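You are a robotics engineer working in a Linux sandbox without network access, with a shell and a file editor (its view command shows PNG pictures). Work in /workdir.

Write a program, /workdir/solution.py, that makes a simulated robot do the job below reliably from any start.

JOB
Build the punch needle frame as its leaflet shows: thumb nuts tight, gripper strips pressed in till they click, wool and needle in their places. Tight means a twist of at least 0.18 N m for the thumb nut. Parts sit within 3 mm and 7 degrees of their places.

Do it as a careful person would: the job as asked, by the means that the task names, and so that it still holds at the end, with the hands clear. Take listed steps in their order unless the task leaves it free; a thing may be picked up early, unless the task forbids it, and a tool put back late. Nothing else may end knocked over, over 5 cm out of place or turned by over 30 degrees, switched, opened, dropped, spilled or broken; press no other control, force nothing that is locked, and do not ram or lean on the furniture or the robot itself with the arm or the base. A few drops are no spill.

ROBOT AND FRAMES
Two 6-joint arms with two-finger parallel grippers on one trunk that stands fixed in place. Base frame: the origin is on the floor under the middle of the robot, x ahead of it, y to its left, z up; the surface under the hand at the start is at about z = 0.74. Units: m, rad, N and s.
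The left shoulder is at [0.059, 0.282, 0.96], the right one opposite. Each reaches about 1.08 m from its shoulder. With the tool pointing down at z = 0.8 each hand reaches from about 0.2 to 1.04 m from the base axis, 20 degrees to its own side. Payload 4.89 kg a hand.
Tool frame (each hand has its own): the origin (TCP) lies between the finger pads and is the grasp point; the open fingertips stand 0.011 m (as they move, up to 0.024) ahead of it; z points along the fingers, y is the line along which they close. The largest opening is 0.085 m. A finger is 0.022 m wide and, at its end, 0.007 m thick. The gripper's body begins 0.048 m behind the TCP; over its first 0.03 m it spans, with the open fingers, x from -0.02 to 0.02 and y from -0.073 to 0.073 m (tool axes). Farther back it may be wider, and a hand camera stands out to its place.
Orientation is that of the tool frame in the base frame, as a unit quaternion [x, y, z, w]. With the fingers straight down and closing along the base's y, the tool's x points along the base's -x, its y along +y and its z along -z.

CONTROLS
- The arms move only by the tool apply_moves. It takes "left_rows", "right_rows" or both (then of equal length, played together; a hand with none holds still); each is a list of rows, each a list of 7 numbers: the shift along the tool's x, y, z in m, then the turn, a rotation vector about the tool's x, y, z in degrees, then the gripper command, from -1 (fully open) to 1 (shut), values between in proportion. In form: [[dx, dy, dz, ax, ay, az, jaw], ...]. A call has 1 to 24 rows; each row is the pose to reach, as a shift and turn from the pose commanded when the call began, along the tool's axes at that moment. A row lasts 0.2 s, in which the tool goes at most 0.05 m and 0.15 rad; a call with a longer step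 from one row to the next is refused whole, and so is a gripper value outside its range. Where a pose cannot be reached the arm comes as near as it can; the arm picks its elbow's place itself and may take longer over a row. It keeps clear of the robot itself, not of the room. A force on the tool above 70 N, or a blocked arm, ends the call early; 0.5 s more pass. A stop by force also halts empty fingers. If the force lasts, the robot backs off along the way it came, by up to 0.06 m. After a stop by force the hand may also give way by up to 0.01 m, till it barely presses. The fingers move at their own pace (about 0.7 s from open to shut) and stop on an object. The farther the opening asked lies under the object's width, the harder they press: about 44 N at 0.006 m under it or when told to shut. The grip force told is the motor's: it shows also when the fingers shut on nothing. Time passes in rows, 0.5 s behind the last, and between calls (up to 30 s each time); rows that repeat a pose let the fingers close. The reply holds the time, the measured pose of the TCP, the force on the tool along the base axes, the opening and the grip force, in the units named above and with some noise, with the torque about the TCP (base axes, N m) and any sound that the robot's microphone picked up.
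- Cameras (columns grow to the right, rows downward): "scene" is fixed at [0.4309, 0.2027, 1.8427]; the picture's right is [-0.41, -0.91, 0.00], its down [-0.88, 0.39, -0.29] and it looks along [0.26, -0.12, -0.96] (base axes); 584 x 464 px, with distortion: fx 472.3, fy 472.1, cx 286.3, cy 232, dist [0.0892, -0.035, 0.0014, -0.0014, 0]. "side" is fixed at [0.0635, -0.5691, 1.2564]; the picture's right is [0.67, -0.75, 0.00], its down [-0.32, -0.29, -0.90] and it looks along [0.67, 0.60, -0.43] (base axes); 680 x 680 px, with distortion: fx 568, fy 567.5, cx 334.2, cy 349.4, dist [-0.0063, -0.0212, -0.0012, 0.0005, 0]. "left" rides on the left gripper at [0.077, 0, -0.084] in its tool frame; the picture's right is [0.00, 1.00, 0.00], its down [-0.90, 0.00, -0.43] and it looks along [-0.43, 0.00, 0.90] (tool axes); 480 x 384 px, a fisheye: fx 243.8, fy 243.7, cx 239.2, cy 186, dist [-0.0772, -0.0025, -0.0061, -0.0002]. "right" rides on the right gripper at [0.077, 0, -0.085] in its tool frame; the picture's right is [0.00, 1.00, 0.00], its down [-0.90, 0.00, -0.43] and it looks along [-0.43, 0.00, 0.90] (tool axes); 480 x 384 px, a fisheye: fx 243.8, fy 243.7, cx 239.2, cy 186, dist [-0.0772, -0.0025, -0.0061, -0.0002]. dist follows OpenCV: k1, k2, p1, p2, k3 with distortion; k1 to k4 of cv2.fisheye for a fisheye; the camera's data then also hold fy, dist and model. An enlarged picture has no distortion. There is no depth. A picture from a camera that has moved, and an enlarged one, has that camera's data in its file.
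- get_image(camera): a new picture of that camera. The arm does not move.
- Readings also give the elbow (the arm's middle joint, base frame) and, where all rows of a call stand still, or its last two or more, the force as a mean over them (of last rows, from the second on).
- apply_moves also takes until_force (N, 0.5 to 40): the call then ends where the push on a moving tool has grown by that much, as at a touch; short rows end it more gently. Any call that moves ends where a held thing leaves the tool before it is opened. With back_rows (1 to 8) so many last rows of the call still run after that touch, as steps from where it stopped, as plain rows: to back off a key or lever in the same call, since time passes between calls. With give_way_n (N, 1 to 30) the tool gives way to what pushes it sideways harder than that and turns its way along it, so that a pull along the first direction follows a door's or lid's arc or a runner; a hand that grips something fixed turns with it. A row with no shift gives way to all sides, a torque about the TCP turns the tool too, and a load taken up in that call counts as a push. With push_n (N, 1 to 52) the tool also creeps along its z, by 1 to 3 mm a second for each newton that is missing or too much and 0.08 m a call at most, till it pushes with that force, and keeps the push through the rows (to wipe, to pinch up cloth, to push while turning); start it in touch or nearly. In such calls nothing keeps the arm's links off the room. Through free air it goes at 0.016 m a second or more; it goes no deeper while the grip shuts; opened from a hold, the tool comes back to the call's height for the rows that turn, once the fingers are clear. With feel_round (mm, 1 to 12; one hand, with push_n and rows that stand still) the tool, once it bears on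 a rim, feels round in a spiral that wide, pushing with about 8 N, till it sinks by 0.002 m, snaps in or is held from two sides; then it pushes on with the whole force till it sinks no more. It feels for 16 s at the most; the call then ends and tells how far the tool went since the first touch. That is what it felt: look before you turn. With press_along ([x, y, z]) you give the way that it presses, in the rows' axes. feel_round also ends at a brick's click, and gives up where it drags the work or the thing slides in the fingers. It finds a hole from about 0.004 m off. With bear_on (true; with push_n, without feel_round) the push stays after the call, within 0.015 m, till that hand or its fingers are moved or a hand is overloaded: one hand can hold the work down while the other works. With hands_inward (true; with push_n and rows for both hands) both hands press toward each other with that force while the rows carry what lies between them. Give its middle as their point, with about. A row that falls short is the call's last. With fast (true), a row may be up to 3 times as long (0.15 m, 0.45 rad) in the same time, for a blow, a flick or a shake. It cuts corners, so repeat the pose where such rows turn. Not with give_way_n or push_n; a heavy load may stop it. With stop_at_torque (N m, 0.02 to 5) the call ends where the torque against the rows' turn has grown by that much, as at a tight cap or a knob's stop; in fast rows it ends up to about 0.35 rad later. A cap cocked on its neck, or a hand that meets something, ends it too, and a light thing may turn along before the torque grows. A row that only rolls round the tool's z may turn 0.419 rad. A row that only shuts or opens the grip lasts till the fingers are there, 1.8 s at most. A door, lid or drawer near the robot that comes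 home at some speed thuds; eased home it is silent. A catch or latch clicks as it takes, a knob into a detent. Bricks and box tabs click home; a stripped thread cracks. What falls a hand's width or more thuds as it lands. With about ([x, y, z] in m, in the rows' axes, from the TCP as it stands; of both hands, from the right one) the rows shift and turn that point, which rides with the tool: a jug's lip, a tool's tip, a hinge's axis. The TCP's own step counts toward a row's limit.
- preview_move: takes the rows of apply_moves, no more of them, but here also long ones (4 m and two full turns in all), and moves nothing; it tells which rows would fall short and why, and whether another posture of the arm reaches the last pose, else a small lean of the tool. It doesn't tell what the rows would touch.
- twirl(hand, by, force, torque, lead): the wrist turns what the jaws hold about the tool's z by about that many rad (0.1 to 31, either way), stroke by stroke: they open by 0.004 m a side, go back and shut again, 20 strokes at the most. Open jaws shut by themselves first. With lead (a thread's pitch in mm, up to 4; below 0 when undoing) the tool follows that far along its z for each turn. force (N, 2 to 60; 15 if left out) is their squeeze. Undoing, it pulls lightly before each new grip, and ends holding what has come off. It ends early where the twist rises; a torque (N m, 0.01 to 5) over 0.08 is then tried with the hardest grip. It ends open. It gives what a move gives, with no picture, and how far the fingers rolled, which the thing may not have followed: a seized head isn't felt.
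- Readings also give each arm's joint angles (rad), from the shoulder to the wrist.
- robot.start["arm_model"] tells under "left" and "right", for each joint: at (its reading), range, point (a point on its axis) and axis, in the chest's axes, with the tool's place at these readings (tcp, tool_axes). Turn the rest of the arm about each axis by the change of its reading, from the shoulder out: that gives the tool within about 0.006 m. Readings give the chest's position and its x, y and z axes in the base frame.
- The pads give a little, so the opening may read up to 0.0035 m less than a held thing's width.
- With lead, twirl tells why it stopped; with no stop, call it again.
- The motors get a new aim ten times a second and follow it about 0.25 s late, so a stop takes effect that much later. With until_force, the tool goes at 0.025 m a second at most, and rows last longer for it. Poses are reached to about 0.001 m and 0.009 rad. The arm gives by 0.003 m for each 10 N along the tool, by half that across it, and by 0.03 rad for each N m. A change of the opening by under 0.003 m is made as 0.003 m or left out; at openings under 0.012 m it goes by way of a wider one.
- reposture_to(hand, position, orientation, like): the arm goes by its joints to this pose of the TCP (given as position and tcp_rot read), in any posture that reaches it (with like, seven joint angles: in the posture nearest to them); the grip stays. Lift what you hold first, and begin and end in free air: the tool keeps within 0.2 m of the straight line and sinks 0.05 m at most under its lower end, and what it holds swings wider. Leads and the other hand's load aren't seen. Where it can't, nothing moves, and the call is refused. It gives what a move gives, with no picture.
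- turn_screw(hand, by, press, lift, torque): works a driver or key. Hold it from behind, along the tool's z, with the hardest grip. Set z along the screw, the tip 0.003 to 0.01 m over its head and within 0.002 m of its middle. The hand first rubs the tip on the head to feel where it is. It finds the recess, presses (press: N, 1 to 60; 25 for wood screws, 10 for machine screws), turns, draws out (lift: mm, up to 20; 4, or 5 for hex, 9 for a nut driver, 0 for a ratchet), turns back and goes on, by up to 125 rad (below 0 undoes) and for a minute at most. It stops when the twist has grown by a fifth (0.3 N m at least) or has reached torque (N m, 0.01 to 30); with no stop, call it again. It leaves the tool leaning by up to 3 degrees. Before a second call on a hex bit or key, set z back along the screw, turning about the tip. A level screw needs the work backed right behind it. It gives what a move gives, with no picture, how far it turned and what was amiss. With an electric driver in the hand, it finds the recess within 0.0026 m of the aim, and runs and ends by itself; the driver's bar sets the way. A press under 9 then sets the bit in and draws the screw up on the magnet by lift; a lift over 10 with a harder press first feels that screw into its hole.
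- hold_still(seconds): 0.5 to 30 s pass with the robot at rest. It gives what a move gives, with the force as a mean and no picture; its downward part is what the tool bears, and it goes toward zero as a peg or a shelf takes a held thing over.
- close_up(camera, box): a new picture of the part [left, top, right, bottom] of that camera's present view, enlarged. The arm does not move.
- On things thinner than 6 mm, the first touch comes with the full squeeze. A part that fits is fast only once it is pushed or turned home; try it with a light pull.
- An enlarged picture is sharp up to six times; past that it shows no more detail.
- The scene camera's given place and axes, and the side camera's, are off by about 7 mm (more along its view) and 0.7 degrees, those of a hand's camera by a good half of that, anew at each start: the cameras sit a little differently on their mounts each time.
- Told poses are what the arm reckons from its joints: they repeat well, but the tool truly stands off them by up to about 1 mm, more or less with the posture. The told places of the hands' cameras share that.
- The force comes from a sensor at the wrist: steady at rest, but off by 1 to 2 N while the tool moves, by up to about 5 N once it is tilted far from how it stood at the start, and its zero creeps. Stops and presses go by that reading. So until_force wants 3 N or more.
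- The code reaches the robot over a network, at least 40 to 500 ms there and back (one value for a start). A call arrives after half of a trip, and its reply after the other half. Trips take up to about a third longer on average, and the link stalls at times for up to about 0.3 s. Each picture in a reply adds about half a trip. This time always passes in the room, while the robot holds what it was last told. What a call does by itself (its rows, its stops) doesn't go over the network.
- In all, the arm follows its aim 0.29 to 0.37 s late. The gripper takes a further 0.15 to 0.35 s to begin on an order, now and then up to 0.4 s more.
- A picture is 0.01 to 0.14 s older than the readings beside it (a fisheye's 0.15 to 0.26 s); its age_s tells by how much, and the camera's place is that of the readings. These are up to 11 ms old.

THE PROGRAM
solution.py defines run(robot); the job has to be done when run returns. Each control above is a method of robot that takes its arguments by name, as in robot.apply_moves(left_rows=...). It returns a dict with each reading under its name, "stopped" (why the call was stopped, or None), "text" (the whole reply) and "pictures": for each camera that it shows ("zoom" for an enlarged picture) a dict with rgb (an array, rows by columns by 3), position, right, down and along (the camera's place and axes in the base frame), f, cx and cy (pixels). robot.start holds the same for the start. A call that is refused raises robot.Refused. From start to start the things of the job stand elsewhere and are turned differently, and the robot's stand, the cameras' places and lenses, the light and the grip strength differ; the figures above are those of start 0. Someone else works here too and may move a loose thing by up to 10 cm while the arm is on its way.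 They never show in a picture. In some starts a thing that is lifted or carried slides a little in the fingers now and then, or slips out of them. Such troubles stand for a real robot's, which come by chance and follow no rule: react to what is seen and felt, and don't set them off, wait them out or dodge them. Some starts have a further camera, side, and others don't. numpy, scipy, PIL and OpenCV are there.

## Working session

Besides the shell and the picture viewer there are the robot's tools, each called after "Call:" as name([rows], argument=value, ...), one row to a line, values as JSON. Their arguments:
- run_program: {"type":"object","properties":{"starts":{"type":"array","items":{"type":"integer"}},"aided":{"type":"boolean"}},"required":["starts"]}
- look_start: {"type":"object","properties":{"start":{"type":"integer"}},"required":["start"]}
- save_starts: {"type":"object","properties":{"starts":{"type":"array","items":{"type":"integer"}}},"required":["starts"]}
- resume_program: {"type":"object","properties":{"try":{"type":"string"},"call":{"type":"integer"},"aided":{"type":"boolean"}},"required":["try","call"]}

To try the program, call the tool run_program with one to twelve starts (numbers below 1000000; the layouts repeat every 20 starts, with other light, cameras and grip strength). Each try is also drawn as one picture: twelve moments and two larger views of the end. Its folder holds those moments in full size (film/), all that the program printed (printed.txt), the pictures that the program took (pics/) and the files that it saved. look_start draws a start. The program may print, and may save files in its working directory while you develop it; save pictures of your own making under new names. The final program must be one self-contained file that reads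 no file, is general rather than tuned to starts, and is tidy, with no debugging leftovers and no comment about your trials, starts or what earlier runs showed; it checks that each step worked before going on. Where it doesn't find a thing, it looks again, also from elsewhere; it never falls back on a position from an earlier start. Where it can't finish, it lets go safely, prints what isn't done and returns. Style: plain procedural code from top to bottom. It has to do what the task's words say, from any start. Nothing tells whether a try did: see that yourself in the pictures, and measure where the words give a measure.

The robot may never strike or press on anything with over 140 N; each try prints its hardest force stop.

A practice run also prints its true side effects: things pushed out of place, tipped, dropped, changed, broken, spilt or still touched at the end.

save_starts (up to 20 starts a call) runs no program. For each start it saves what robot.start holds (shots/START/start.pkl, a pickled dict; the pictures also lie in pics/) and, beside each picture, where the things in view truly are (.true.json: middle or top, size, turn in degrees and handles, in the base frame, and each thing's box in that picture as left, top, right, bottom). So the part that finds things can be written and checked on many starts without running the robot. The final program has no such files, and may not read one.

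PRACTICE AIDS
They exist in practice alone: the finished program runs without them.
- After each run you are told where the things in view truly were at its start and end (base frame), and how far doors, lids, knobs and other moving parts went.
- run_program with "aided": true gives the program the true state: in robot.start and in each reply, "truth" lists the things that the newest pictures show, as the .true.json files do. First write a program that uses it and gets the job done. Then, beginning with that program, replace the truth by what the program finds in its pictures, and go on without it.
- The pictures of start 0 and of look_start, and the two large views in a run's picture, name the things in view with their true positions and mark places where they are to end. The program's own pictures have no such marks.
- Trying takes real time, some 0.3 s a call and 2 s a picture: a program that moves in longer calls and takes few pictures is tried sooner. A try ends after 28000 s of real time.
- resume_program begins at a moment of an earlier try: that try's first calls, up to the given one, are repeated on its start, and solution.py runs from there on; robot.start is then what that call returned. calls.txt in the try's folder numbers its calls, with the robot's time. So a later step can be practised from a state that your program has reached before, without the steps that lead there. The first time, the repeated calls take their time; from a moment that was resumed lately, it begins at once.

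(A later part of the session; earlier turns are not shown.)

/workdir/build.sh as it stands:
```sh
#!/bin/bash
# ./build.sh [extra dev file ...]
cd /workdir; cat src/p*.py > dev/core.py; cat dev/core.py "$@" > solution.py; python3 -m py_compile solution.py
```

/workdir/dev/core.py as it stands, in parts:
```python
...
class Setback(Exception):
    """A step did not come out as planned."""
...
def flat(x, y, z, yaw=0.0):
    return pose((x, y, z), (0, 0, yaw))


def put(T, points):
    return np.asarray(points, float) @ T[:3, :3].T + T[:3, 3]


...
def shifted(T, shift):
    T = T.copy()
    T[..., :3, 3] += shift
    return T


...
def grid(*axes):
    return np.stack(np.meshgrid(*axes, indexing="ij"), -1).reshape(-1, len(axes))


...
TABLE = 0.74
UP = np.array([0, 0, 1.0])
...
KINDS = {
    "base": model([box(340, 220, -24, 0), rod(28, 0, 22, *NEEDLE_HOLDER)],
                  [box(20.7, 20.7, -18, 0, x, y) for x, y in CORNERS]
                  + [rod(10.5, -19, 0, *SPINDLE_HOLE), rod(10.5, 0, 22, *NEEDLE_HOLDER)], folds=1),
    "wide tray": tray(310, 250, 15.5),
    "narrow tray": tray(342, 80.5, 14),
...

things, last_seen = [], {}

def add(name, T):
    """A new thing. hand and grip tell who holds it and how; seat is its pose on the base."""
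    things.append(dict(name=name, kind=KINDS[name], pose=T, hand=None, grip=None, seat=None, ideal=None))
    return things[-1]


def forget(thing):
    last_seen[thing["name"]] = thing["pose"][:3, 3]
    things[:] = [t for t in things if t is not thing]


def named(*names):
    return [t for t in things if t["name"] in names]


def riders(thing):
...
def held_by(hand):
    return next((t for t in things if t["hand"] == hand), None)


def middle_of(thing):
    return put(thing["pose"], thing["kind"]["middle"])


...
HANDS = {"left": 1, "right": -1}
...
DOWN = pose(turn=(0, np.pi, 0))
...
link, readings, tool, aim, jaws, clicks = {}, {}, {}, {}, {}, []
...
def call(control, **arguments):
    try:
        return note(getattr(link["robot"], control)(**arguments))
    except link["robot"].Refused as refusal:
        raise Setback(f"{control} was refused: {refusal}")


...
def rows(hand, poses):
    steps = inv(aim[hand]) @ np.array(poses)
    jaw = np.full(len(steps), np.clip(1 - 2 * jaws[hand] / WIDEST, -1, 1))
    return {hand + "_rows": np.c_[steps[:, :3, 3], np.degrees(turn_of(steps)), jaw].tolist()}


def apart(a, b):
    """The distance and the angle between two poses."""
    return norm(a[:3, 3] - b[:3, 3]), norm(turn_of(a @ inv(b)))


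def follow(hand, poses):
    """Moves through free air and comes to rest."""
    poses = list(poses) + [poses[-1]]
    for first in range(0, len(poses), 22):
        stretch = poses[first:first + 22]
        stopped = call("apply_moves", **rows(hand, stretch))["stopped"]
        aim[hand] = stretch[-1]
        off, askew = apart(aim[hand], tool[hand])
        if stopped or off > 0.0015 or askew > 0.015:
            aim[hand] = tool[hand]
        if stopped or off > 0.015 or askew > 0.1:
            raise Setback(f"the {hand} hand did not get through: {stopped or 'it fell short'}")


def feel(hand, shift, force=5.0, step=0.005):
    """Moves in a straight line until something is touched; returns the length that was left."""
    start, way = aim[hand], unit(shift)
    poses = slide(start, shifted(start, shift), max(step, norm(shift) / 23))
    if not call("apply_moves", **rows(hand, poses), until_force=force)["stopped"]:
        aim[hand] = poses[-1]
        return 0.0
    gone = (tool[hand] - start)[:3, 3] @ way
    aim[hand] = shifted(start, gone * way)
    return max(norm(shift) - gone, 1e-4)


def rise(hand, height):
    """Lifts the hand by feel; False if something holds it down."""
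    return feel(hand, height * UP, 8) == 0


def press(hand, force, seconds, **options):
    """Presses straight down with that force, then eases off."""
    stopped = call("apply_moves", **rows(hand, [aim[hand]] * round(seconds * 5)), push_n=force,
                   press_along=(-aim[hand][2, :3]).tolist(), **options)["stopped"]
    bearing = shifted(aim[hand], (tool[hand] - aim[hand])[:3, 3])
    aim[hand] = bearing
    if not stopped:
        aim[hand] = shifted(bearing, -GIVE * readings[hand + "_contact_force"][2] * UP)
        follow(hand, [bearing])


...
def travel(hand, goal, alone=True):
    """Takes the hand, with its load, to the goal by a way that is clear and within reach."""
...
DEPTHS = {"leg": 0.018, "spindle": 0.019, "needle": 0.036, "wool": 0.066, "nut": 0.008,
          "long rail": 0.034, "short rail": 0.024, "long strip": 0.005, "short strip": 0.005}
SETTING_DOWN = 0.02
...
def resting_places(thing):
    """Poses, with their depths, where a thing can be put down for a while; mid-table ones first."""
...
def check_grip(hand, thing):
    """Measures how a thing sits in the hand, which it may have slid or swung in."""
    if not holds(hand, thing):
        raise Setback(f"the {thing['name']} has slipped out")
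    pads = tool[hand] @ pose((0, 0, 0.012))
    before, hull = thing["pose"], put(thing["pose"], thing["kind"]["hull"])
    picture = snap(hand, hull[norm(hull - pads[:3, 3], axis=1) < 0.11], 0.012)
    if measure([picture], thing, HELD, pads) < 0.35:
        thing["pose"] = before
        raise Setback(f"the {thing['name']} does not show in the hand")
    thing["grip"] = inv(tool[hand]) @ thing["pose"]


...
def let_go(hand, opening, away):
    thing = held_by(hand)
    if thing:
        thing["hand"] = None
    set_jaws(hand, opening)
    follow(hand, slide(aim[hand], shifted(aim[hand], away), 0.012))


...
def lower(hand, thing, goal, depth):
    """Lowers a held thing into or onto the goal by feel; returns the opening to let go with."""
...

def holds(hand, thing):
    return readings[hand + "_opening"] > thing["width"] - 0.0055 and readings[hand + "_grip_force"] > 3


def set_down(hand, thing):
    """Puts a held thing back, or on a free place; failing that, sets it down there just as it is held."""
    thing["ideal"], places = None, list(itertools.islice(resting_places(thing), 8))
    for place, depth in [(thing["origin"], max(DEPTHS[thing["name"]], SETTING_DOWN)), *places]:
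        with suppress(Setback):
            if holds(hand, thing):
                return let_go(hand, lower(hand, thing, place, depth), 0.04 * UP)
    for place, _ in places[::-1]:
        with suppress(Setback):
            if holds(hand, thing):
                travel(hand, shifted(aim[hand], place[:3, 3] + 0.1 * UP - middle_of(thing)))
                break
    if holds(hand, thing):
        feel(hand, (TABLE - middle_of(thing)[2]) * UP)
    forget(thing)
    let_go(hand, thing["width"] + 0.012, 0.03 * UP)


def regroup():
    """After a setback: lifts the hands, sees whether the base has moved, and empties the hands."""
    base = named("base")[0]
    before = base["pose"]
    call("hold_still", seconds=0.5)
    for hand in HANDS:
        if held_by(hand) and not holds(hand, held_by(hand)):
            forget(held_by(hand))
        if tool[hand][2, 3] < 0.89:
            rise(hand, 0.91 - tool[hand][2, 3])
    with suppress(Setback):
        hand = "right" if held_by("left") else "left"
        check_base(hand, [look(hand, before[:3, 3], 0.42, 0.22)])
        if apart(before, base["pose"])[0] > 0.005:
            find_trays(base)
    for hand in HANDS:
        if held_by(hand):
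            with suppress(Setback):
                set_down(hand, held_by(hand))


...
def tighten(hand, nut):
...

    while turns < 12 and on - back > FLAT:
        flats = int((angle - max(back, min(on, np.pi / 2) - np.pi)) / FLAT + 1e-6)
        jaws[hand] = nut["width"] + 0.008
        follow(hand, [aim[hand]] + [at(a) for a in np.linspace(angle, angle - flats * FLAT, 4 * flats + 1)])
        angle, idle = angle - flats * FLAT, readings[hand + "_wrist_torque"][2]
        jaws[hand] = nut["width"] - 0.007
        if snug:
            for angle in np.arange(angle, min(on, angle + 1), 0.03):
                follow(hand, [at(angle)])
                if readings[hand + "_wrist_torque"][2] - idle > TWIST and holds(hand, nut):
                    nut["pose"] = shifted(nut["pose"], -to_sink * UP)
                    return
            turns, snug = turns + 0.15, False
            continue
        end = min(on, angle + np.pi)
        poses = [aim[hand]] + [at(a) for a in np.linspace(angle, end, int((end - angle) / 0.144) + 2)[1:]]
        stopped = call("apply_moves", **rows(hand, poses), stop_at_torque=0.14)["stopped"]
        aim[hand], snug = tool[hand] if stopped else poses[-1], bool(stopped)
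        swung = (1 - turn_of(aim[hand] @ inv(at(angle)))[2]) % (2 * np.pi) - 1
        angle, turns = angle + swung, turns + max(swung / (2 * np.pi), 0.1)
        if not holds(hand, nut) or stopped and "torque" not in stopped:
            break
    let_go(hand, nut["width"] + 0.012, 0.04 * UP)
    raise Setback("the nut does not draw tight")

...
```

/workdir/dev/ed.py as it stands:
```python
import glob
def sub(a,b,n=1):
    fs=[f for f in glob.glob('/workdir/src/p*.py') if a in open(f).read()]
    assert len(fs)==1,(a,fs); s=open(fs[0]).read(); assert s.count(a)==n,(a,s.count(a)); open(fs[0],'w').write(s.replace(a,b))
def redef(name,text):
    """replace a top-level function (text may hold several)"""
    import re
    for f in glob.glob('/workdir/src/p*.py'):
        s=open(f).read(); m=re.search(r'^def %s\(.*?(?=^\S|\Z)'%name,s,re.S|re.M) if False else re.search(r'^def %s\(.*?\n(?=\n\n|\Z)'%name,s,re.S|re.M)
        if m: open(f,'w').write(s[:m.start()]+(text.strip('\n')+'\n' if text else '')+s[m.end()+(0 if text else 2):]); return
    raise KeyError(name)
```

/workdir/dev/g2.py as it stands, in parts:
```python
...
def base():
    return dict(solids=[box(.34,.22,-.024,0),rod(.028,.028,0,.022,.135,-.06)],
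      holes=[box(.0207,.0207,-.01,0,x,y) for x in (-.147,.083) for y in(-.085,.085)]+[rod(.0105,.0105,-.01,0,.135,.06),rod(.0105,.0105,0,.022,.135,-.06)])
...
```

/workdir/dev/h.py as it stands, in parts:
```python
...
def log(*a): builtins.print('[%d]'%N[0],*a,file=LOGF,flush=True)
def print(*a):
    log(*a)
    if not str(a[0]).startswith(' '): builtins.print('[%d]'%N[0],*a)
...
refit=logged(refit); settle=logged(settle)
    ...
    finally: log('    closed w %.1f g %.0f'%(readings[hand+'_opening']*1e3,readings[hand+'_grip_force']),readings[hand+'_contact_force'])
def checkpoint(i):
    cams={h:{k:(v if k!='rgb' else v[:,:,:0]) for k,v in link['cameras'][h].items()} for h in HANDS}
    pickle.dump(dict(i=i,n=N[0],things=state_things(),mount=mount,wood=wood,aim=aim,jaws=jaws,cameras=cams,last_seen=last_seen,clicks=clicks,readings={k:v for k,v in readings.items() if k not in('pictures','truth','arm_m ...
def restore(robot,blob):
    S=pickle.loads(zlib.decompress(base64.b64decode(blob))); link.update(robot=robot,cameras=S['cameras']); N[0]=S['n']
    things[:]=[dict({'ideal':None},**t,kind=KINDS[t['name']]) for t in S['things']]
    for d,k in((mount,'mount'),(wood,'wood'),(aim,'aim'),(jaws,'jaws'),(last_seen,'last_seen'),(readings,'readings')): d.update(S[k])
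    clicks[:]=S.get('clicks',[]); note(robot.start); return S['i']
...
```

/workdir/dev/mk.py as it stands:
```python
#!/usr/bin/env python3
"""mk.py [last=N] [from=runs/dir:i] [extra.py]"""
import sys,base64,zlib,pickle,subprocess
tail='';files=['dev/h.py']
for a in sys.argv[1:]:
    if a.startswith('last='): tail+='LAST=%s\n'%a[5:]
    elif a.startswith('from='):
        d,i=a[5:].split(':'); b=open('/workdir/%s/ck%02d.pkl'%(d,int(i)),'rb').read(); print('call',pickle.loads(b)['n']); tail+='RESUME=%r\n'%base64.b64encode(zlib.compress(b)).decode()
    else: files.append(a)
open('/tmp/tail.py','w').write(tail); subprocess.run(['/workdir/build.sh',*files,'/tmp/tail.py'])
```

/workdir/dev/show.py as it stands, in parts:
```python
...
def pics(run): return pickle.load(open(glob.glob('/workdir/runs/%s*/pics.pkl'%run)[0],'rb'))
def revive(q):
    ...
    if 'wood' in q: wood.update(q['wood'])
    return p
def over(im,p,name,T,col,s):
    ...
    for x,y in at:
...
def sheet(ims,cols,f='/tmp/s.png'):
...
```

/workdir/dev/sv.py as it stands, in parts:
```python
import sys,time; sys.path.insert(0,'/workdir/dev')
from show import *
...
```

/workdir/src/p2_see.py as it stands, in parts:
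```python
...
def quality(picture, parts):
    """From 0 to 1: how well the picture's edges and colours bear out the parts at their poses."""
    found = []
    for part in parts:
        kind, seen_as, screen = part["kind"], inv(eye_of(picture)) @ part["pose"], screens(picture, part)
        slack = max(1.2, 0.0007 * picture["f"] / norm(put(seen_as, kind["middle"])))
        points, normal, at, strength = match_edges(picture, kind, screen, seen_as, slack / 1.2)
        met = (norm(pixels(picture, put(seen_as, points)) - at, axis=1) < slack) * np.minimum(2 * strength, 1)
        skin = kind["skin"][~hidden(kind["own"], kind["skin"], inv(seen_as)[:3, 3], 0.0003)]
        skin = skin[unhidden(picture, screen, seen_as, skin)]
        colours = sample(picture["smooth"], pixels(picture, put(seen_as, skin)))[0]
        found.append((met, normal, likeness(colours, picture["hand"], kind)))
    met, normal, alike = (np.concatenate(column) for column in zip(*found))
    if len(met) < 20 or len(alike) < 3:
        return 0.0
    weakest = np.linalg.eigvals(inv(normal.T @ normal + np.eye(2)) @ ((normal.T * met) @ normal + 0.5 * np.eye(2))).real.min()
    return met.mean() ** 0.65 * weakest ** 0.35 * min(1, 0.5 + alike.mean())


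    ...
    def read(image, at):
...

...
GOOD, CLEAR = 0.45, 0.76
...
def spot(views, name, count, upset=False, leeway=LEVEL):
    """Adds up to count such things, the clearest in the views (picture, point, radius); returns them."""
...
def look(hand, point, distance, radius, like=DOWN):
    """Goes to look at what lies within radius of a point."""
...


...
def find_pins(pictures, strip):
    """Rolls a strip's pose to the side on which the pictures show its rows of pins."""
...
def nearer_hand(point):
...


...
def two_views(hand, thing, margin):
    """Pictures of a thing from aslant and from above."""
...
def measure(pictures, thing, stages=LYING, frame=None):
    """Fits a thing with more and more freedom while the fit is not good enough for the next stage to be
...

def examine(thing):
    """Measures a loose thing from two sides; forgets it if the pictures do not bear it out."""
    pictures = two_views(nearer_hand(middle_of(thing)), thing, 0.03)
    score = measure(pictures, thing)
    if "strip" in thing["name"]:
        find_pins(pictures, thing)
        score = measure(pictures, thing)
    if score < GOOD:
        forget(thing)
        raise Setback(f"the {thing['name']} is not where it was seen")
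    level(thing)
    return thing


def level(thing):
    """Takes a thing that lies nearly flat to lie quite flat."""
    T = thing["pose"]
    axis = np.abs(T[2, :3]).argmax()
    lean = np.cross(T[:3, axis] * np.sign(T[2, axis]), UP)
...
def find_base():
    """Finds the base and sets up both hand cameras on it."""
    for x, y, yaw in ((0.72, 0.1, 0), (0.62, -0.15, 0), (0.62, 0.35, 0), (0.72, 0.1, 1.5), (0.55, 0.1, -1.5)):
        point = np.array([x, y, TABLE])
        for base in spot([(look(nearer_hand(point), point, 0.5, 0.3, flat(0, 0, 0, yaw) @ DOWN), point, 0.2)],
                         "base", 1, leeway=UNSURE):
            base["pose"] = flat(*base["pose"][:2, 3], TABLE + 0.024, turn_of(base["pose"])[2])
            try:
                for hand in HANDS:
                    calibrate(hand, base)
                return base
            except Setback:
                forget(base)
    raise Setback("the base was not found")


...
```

```bash
cd /workdir && grep -h -A0 "closed" runs/019_start4*/log.txt | awk '{print $4,$6}' | sort -n | awk '{k=int($1/3)*3; a[k]=a[k]" "$2} END{for(k in a) print k":"a[k]}' | sort -n; cat > /tmp/e.py <<'E'
import sys; sys.path.insert(0,'/workdir/dev')
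from ed import *
sub('''def forget(thing):
    last_seen[thing["name"]] = thing["pose"][:3, 3]
    things[:] = [t for t in things if t is not thing]
''','''def forget(thing):
    things[:] = [t for t in things if t is not thing]


def lose(thing):
    """Notes that a part is no longer where it was thought to be."""
    forget(thing)
    lost.append(thing)
''')
sub('things, last_seen = [], {}','things, lost = [], []')
sub('''    things.append(dict(name=name, kind=KINDS[name], pose=T, hand=None, grip=None, seat=None, ideal=None))''',
'''    things.append(dict(name=name, kind=KINDS[name], pose=T, hand=None, grip=None, seat=None, ideal=None,
                       origin=T, trouble=0))''')
sub('''    """A new thing. hand and grip tell who holds it and how; seat is its pose on the base."""''',
'''    """A new thing. hand and grip tell who holds it and how, origin where it was taken from; seat is
    its pose on the base once it is mounted, ideal the pose that it is meant to have there."""''')
redef('holds','')
sub('''def follow(hand, poses):''','''def holds(hand, thing):
    return readings[hand + "_opening"] > thing["width"] - 0.0055 and readings[hand + "_grip_force"] > 3


def steer(hand, poses, **options):
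    """Sends the hand through the poses and checks its load; returns why it was stopped, if it was."""
    stopped, load = call("apply_moves", **rows(hand, poses), **options)["stopped"], held_by(hand)
    if load and not holds(hand, load):
        aim[hand] = tool[hand]
        lose(load)
        raise Setback(f"the {load['name']} has slipped out")
    return stopped


def follow(hand, poses):''')
sub('''stopped = call("apply_moves", **rows(hand, stretch))["stopped"]''','''stopped = steer(hand, stretch)''')
sub('''if not call("apply_moves", **rows(hand, poses), until_force=force)["stopped"]:''','''if not steer(hand, poses, until_force=force):''')
sub('''    stopped = call("apply_moves", **rows(hand, [aim[hand]] * round(seconds * 5)), push_n=force,
                   press_along=(-aim[hand][2, :3]).tolist(), **options)["stopped"]''',
'''    stopped = steer(hand, [aim[hand]] * round(seconds * 5), push_n=force,
                    press_along=(-aim[hand][2, :3]).tolist(), **options)''')
sub('''stopped = call("apply_moves", **rows(hand, poses), stop_at_torque=0.14)["stopped"]''','''stopped = steer(hand, poses, stop_at_torque=0.14)''')
sub('np.arange(angle, min(on, angle + 1), 0.03)','np.arange(angle, min(on, angle + 1), 0.07)')
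sub('''    if not holds(hand, thing):
        raise Setback(f"the {thing['name']} has slipped out")
    pads =''','''    pads =''')
sub('''        forget(thing)
        raise Setback(f"the {thing['name']} has been moved")''','''        lose(thing)
        raise Setback(f"the {thing['name']} has been moved")''')
sub("min(1, 0.5 + alike.mean())",'''min(1, (0.7 if parts[0].get("hand") else 0.5) + alike.mean())''')
redef('examine','''
def examine(thing):
    """Measures a loose thing from two sides; forgets it, and returns None, if the pictures do not bear it out."""
    forget(thing)
    things.append(thing)
    try:
        pictures = two_views(nearer_hand(middle_of(thing)), thing, 0.03)
    except Setback:
        return forget(thing)
    score = measure(pictures, thing)
    if "strip" in thing["name"]:
        find_pins(pictures, thing)
        score = measure(pictures, thing)
    if score < GOOD:
        return forget(thing)
    level(thing)
    return thing
'''.replace('''    forget(thing)
    things.append(thing)
''',''))
redef('hunt','''
def hunt(name, hint, everywhere):
    """Searches for such a thing near the hint, or all over the table, from two sides; None if there is none."""
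    centre = named("base")[0]["pose"][:3, 3]
    points = grid(centre[0] + np.array([-0.24, 0.02]), centre[1] + np.arange(-2, 3) * 0.27, [TABLE])
    points = [np.r_[hint[:2], TABLE], *points[np.argsort(norm(points - hint, axis=1))][:None if everywhere else 2]]
    for yaw, point in itertools.product((0, 1.5), points):
        with suppress(Setback):
            picture = look(nearer_hand(point), point, 0.36, 0.2, flat(0, 0, 0, yaw) @ DOWN)
            for thing in spot([(picture, point, 0.19)], name, 1, upset=True):
                if examine(thing):
                    return thing
    return None
''')
redef('choose','''
def find_again(part, goal):
    """Looks for a lost part where it came from or was to go, if it was lost there, and else nearby."""
    for T in (part["origin"], goal):
        if part["hand"] and norm((T - part["pose"])[:2, 3]) < 0.02 and examine(add(part["name"], T)):
            return things[-1]
    return hunt(part["name"], middle_of(part), False)


def choose(name, goal):
    """Finds and measures a loose part for the goal: one that was lost or is under way, else the nearest
    that gave least trouble."""
    def rank(thing):
        distance = norm(middle_of(thing)[:2] - goal[:2, 3])
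        return distance > 0.01, thing["trouble"], distance

    while lost:
        part = lost.pop()
        found = find_again(part, goal)
        if found and found["name"] == name:
            return found
    for thing in sorted([t for t in named(name) if t["seat"] is None], key=rank):
        thing["trouble"] += 1
        found = examine(thing) or hunt(name, middle_of(thing), False)
        if found:
            return found
    found = hunt(name, goal[:3, 3], True) or examine(add(name, goal))
    if not found:
        raise Setback(f"no {name} was found")
    return found
''')
redef('set_down','''
def set_down(hand, thing):
    """Puts a held thing back, or on a free place; failing that, sets it down there just as it is held."""
    thing["ideal"], places = None, list(itertools.islice(resting_places(thing), 8))
    for place, depth in [(thing["origin"], max(DEPTHS[thing["name"]], SETTING_DOWN)), *places]:
        with suppress(Setback):
            if held_by(hand):
                return let_go(hand, lower(hand, thing, place, depth), 0.04 * UP)
    for place, _ in places[::-1]:
        with suppress(Setback):
            if held_by(hand):
                travel(hand, shifted(aim[hand], place[:3, 3] + 0.1 * UP - middle_of(thing)))
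                break
    if held_by(hand):
        feel(hand, (TABLE - middle_of(thing)[2]) * UP)
        lose(thing)
        let_go(hand, thing["width"] + 0.012, 0.03 * UP)
''')
sub('''    call("hold_still", seconds=0.5)
    for hand in HANDS:
        if held_by(hand) and not holds(hand, held_by(hand)):
            forget(held_by(hand))
        if tool[hand][2, 3] < 0.89:
            rise(hand, 0.91 - tool[hand][2, 3])
''','''    for hand in HANDS:
        with suppress(Setback):
            if tool[hand][2, 3] < 0.89:
                rise(hand, 0.91 - tool[hand][2, 3])
''')
E
python3 /tmp/e.py; grep -n "last_seen" src/*.py dev/*.py | cut -c1-120
```

```text
0:                                                                        
9: 22 30 29 28 33 33 34
12: 20 21 22 28 28 29 29 33 21
15: 26 29 25
18: 20 30
24: 32 32 32 32 30 30 30 31 20 20 20 22 25 29 29 29 30 30 30 30 30 20
27: 34 26 33 34 34 38 25 26 27 38 38 38 20 23 24 24 34 34 39 39
30: 34 34 34 34 34 24
39: 0
51: 16
54: 19 13
dev/core.py:238:things, last_seen = [], {}
dev/core.py:248:    last_seen[thing["name"]] = thing["pose"][:3, 3]
dev/core.py:1554:        if name in last_seen:
dev/core.py:1557:        return hunt(name, last_seen.get(name, goal[:3, 3]))
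dev/h.py:59:    pickle.dump(dict(i=i,n=N[0],things=state_things(),mount=mount,wood=wood,aim=aim,jaws=jaws,cameras=cams,l
dev/h.py:63:    for d,k in((mount,'mount'),(wood,'wood'),(aim,'aim'),(jaws,'jaws'),(last_seen,'last_seen'),(readings,'re
dev/show.py:33:    for d,k in((mount,'mount'),(wood,'wood'),(aim,'aim'),(jaws,'jaws'),(last_seen,'last_seen'),(readings,
```

```bash
cd /workdir && python3 - <<'E'
s=open('dev/h.py').read()
s=s.replace("last_seen=last_seen,","").replace("(last_seen,'last_seen'),","").replace("dict({'ideal':None},**t,","dict({'ideal':None,'trouble':0,'origin':t['pose']},**t,")
s=s.replace("def checkpoint(i):","""_tighten=tighten
def tighten(hand,nut):
    n=N[0]; _tighten(hand,nut); log('    tight',readings[hand+'_wrist_torque'],readings[hand+'_contact_force'],'calls',N[0]-n)
def checkpoint(i):""")
open('dev/h.py','w').write(s)
s=open('dev/show.py').read().replace("(last_seen,'last_seen'),",""); open('dev/show.py','w').write(s)
E
./build.sh; cat > /tmp/q.py <<'E'
import sys; sys.path.insert(0,'/workdir/dev')
from show import *
np.set_printoptions(precision=1,suppress=True)
ims=[]
for run in ('019_start41','019_start42','019_start43'):
  P=pics(run)
  for q in P:
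    if q['by']=='picture_of<take_aim' and any(t['name']=='nut' and t['hand'] for t in q['things']):
        p=revive(q); name,T,s=q['fits'][0]
        t=min(named(name),key=lambda t:apart(t['pose'],T)[0]); b=t['pose']
        s2=refit([p],t,(0.0005, 0.0005, 0.0002, 0.003, 0.003, 0.005),0.0015)
        print(run,q['n'],round(s,2),round(s2,2),(put(t['pose'],(0,0,.126))-put(b,(0,0,.126)))*1e3)
        im=p['rgb'].copy(); over(im,p,name,t['pose'],(0,255,0),1); cv2.putText(im,str(q['n']),(4,16),0,.5,(255,255,0)); ims.append(im)
sheet(ims[::2][:6],3)
E
python3 /tmp/q.py; grep -h "lower nut" runs/019_start4[123]/log.txt | tr '\n' ' '
```

```text
019_start41 582 0.04 0.39 [ 0.  -0.2  0. ]
019_start41 594 0.06 0.47 [-0.1  0.3 -0. ]
019_start41 740 0.02 0.38 [-0.  -0.5 -0. ]
019_start41 752 0.01 0.37 [-0.  -0.2 -0. ]
019_start41 829 0.25 0.25 [0.  0.1 0. ]
019_start41 940 0.83 0.83 [ 0.4  0.1 -0. ]
019_start42 320 0.01 0.32 [-0.  -0.1 -0. ]
019_start42 399 0.03 0.25 [0.  0.1 0. ]
019_start43 317 0.01 0.39 [0.  0.3 0. ]
019_start43 405 0.0 0.32 [-0.  -0.5 -0. ]
019_start43 501 0.58 0.58 [-0.3  0.2  0. ]
019_start43 675 0.66 0.66 [ 0.1 -0.  -0. ]
[586]    lower nut short 6.4 [598]    lower nut short 6.6 [744]    lower nut short 6.5 [756]    lower nut short 6.4 [833]    lower nut short 6.3 [943]    lower nut short 0.5 [324]    lower nut short 7.2 [402]    lower nut short -0.3 [482]    lower nut short 0.1 [559]    lower nut short 3.9 [321]    lower nut short 0.5 [409]    lower nut short 0.4 [505]    lower nut short 1.0 [678]    lower nut short -0.8 
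```

View /tmp/s.png

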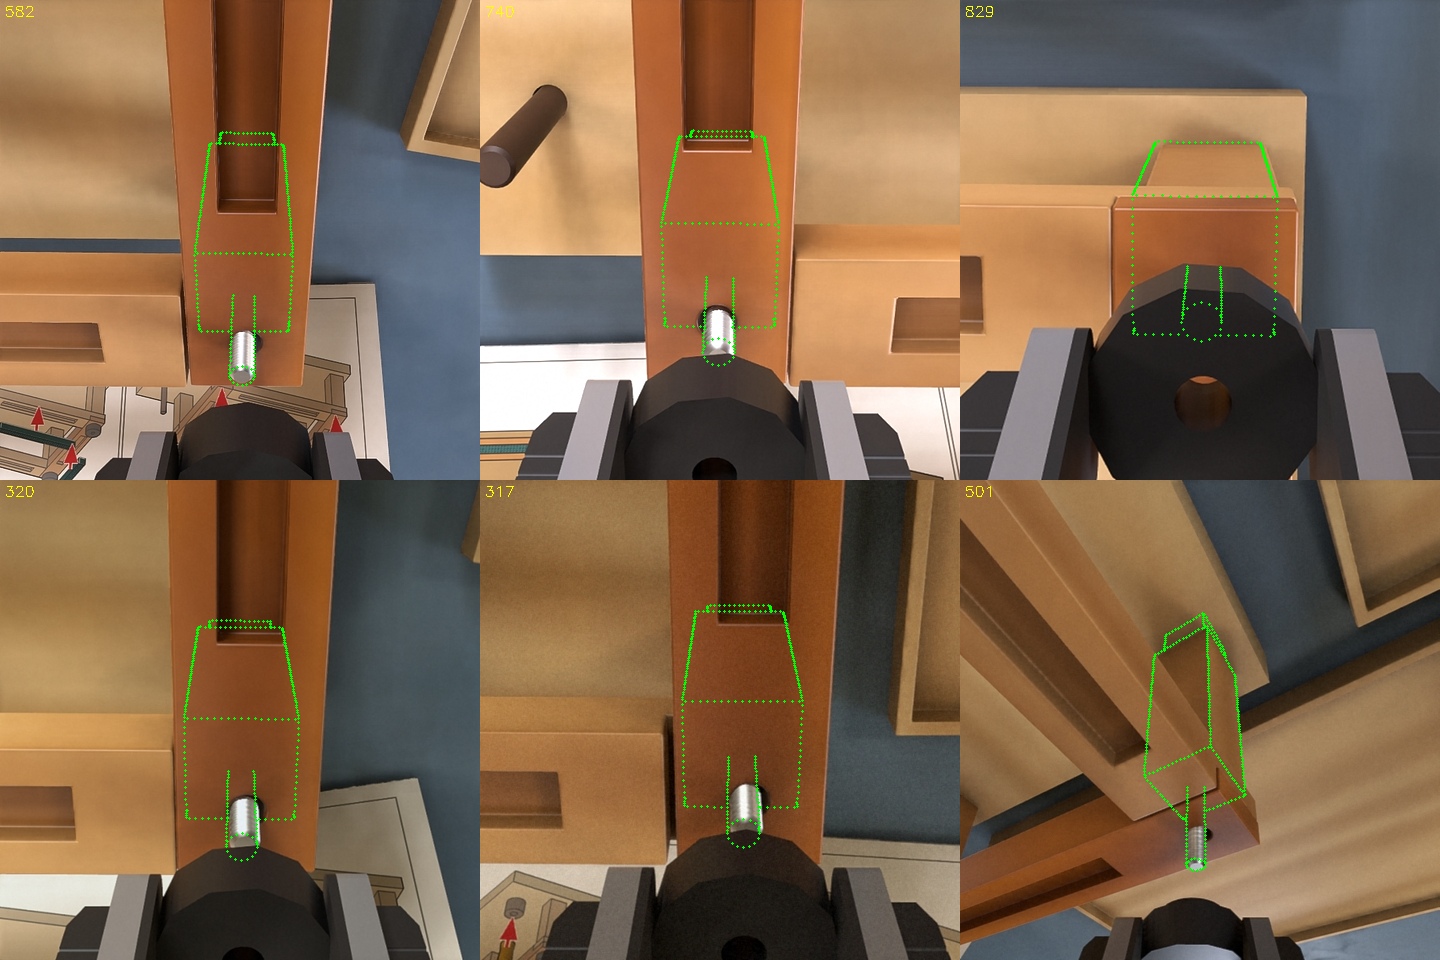

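```bash
cd /workdir && python3 dev/mk.py && python3 -m pyflakes solution.py 2>&1 | head
```

```text
python3.13: No module named pyflakes
```

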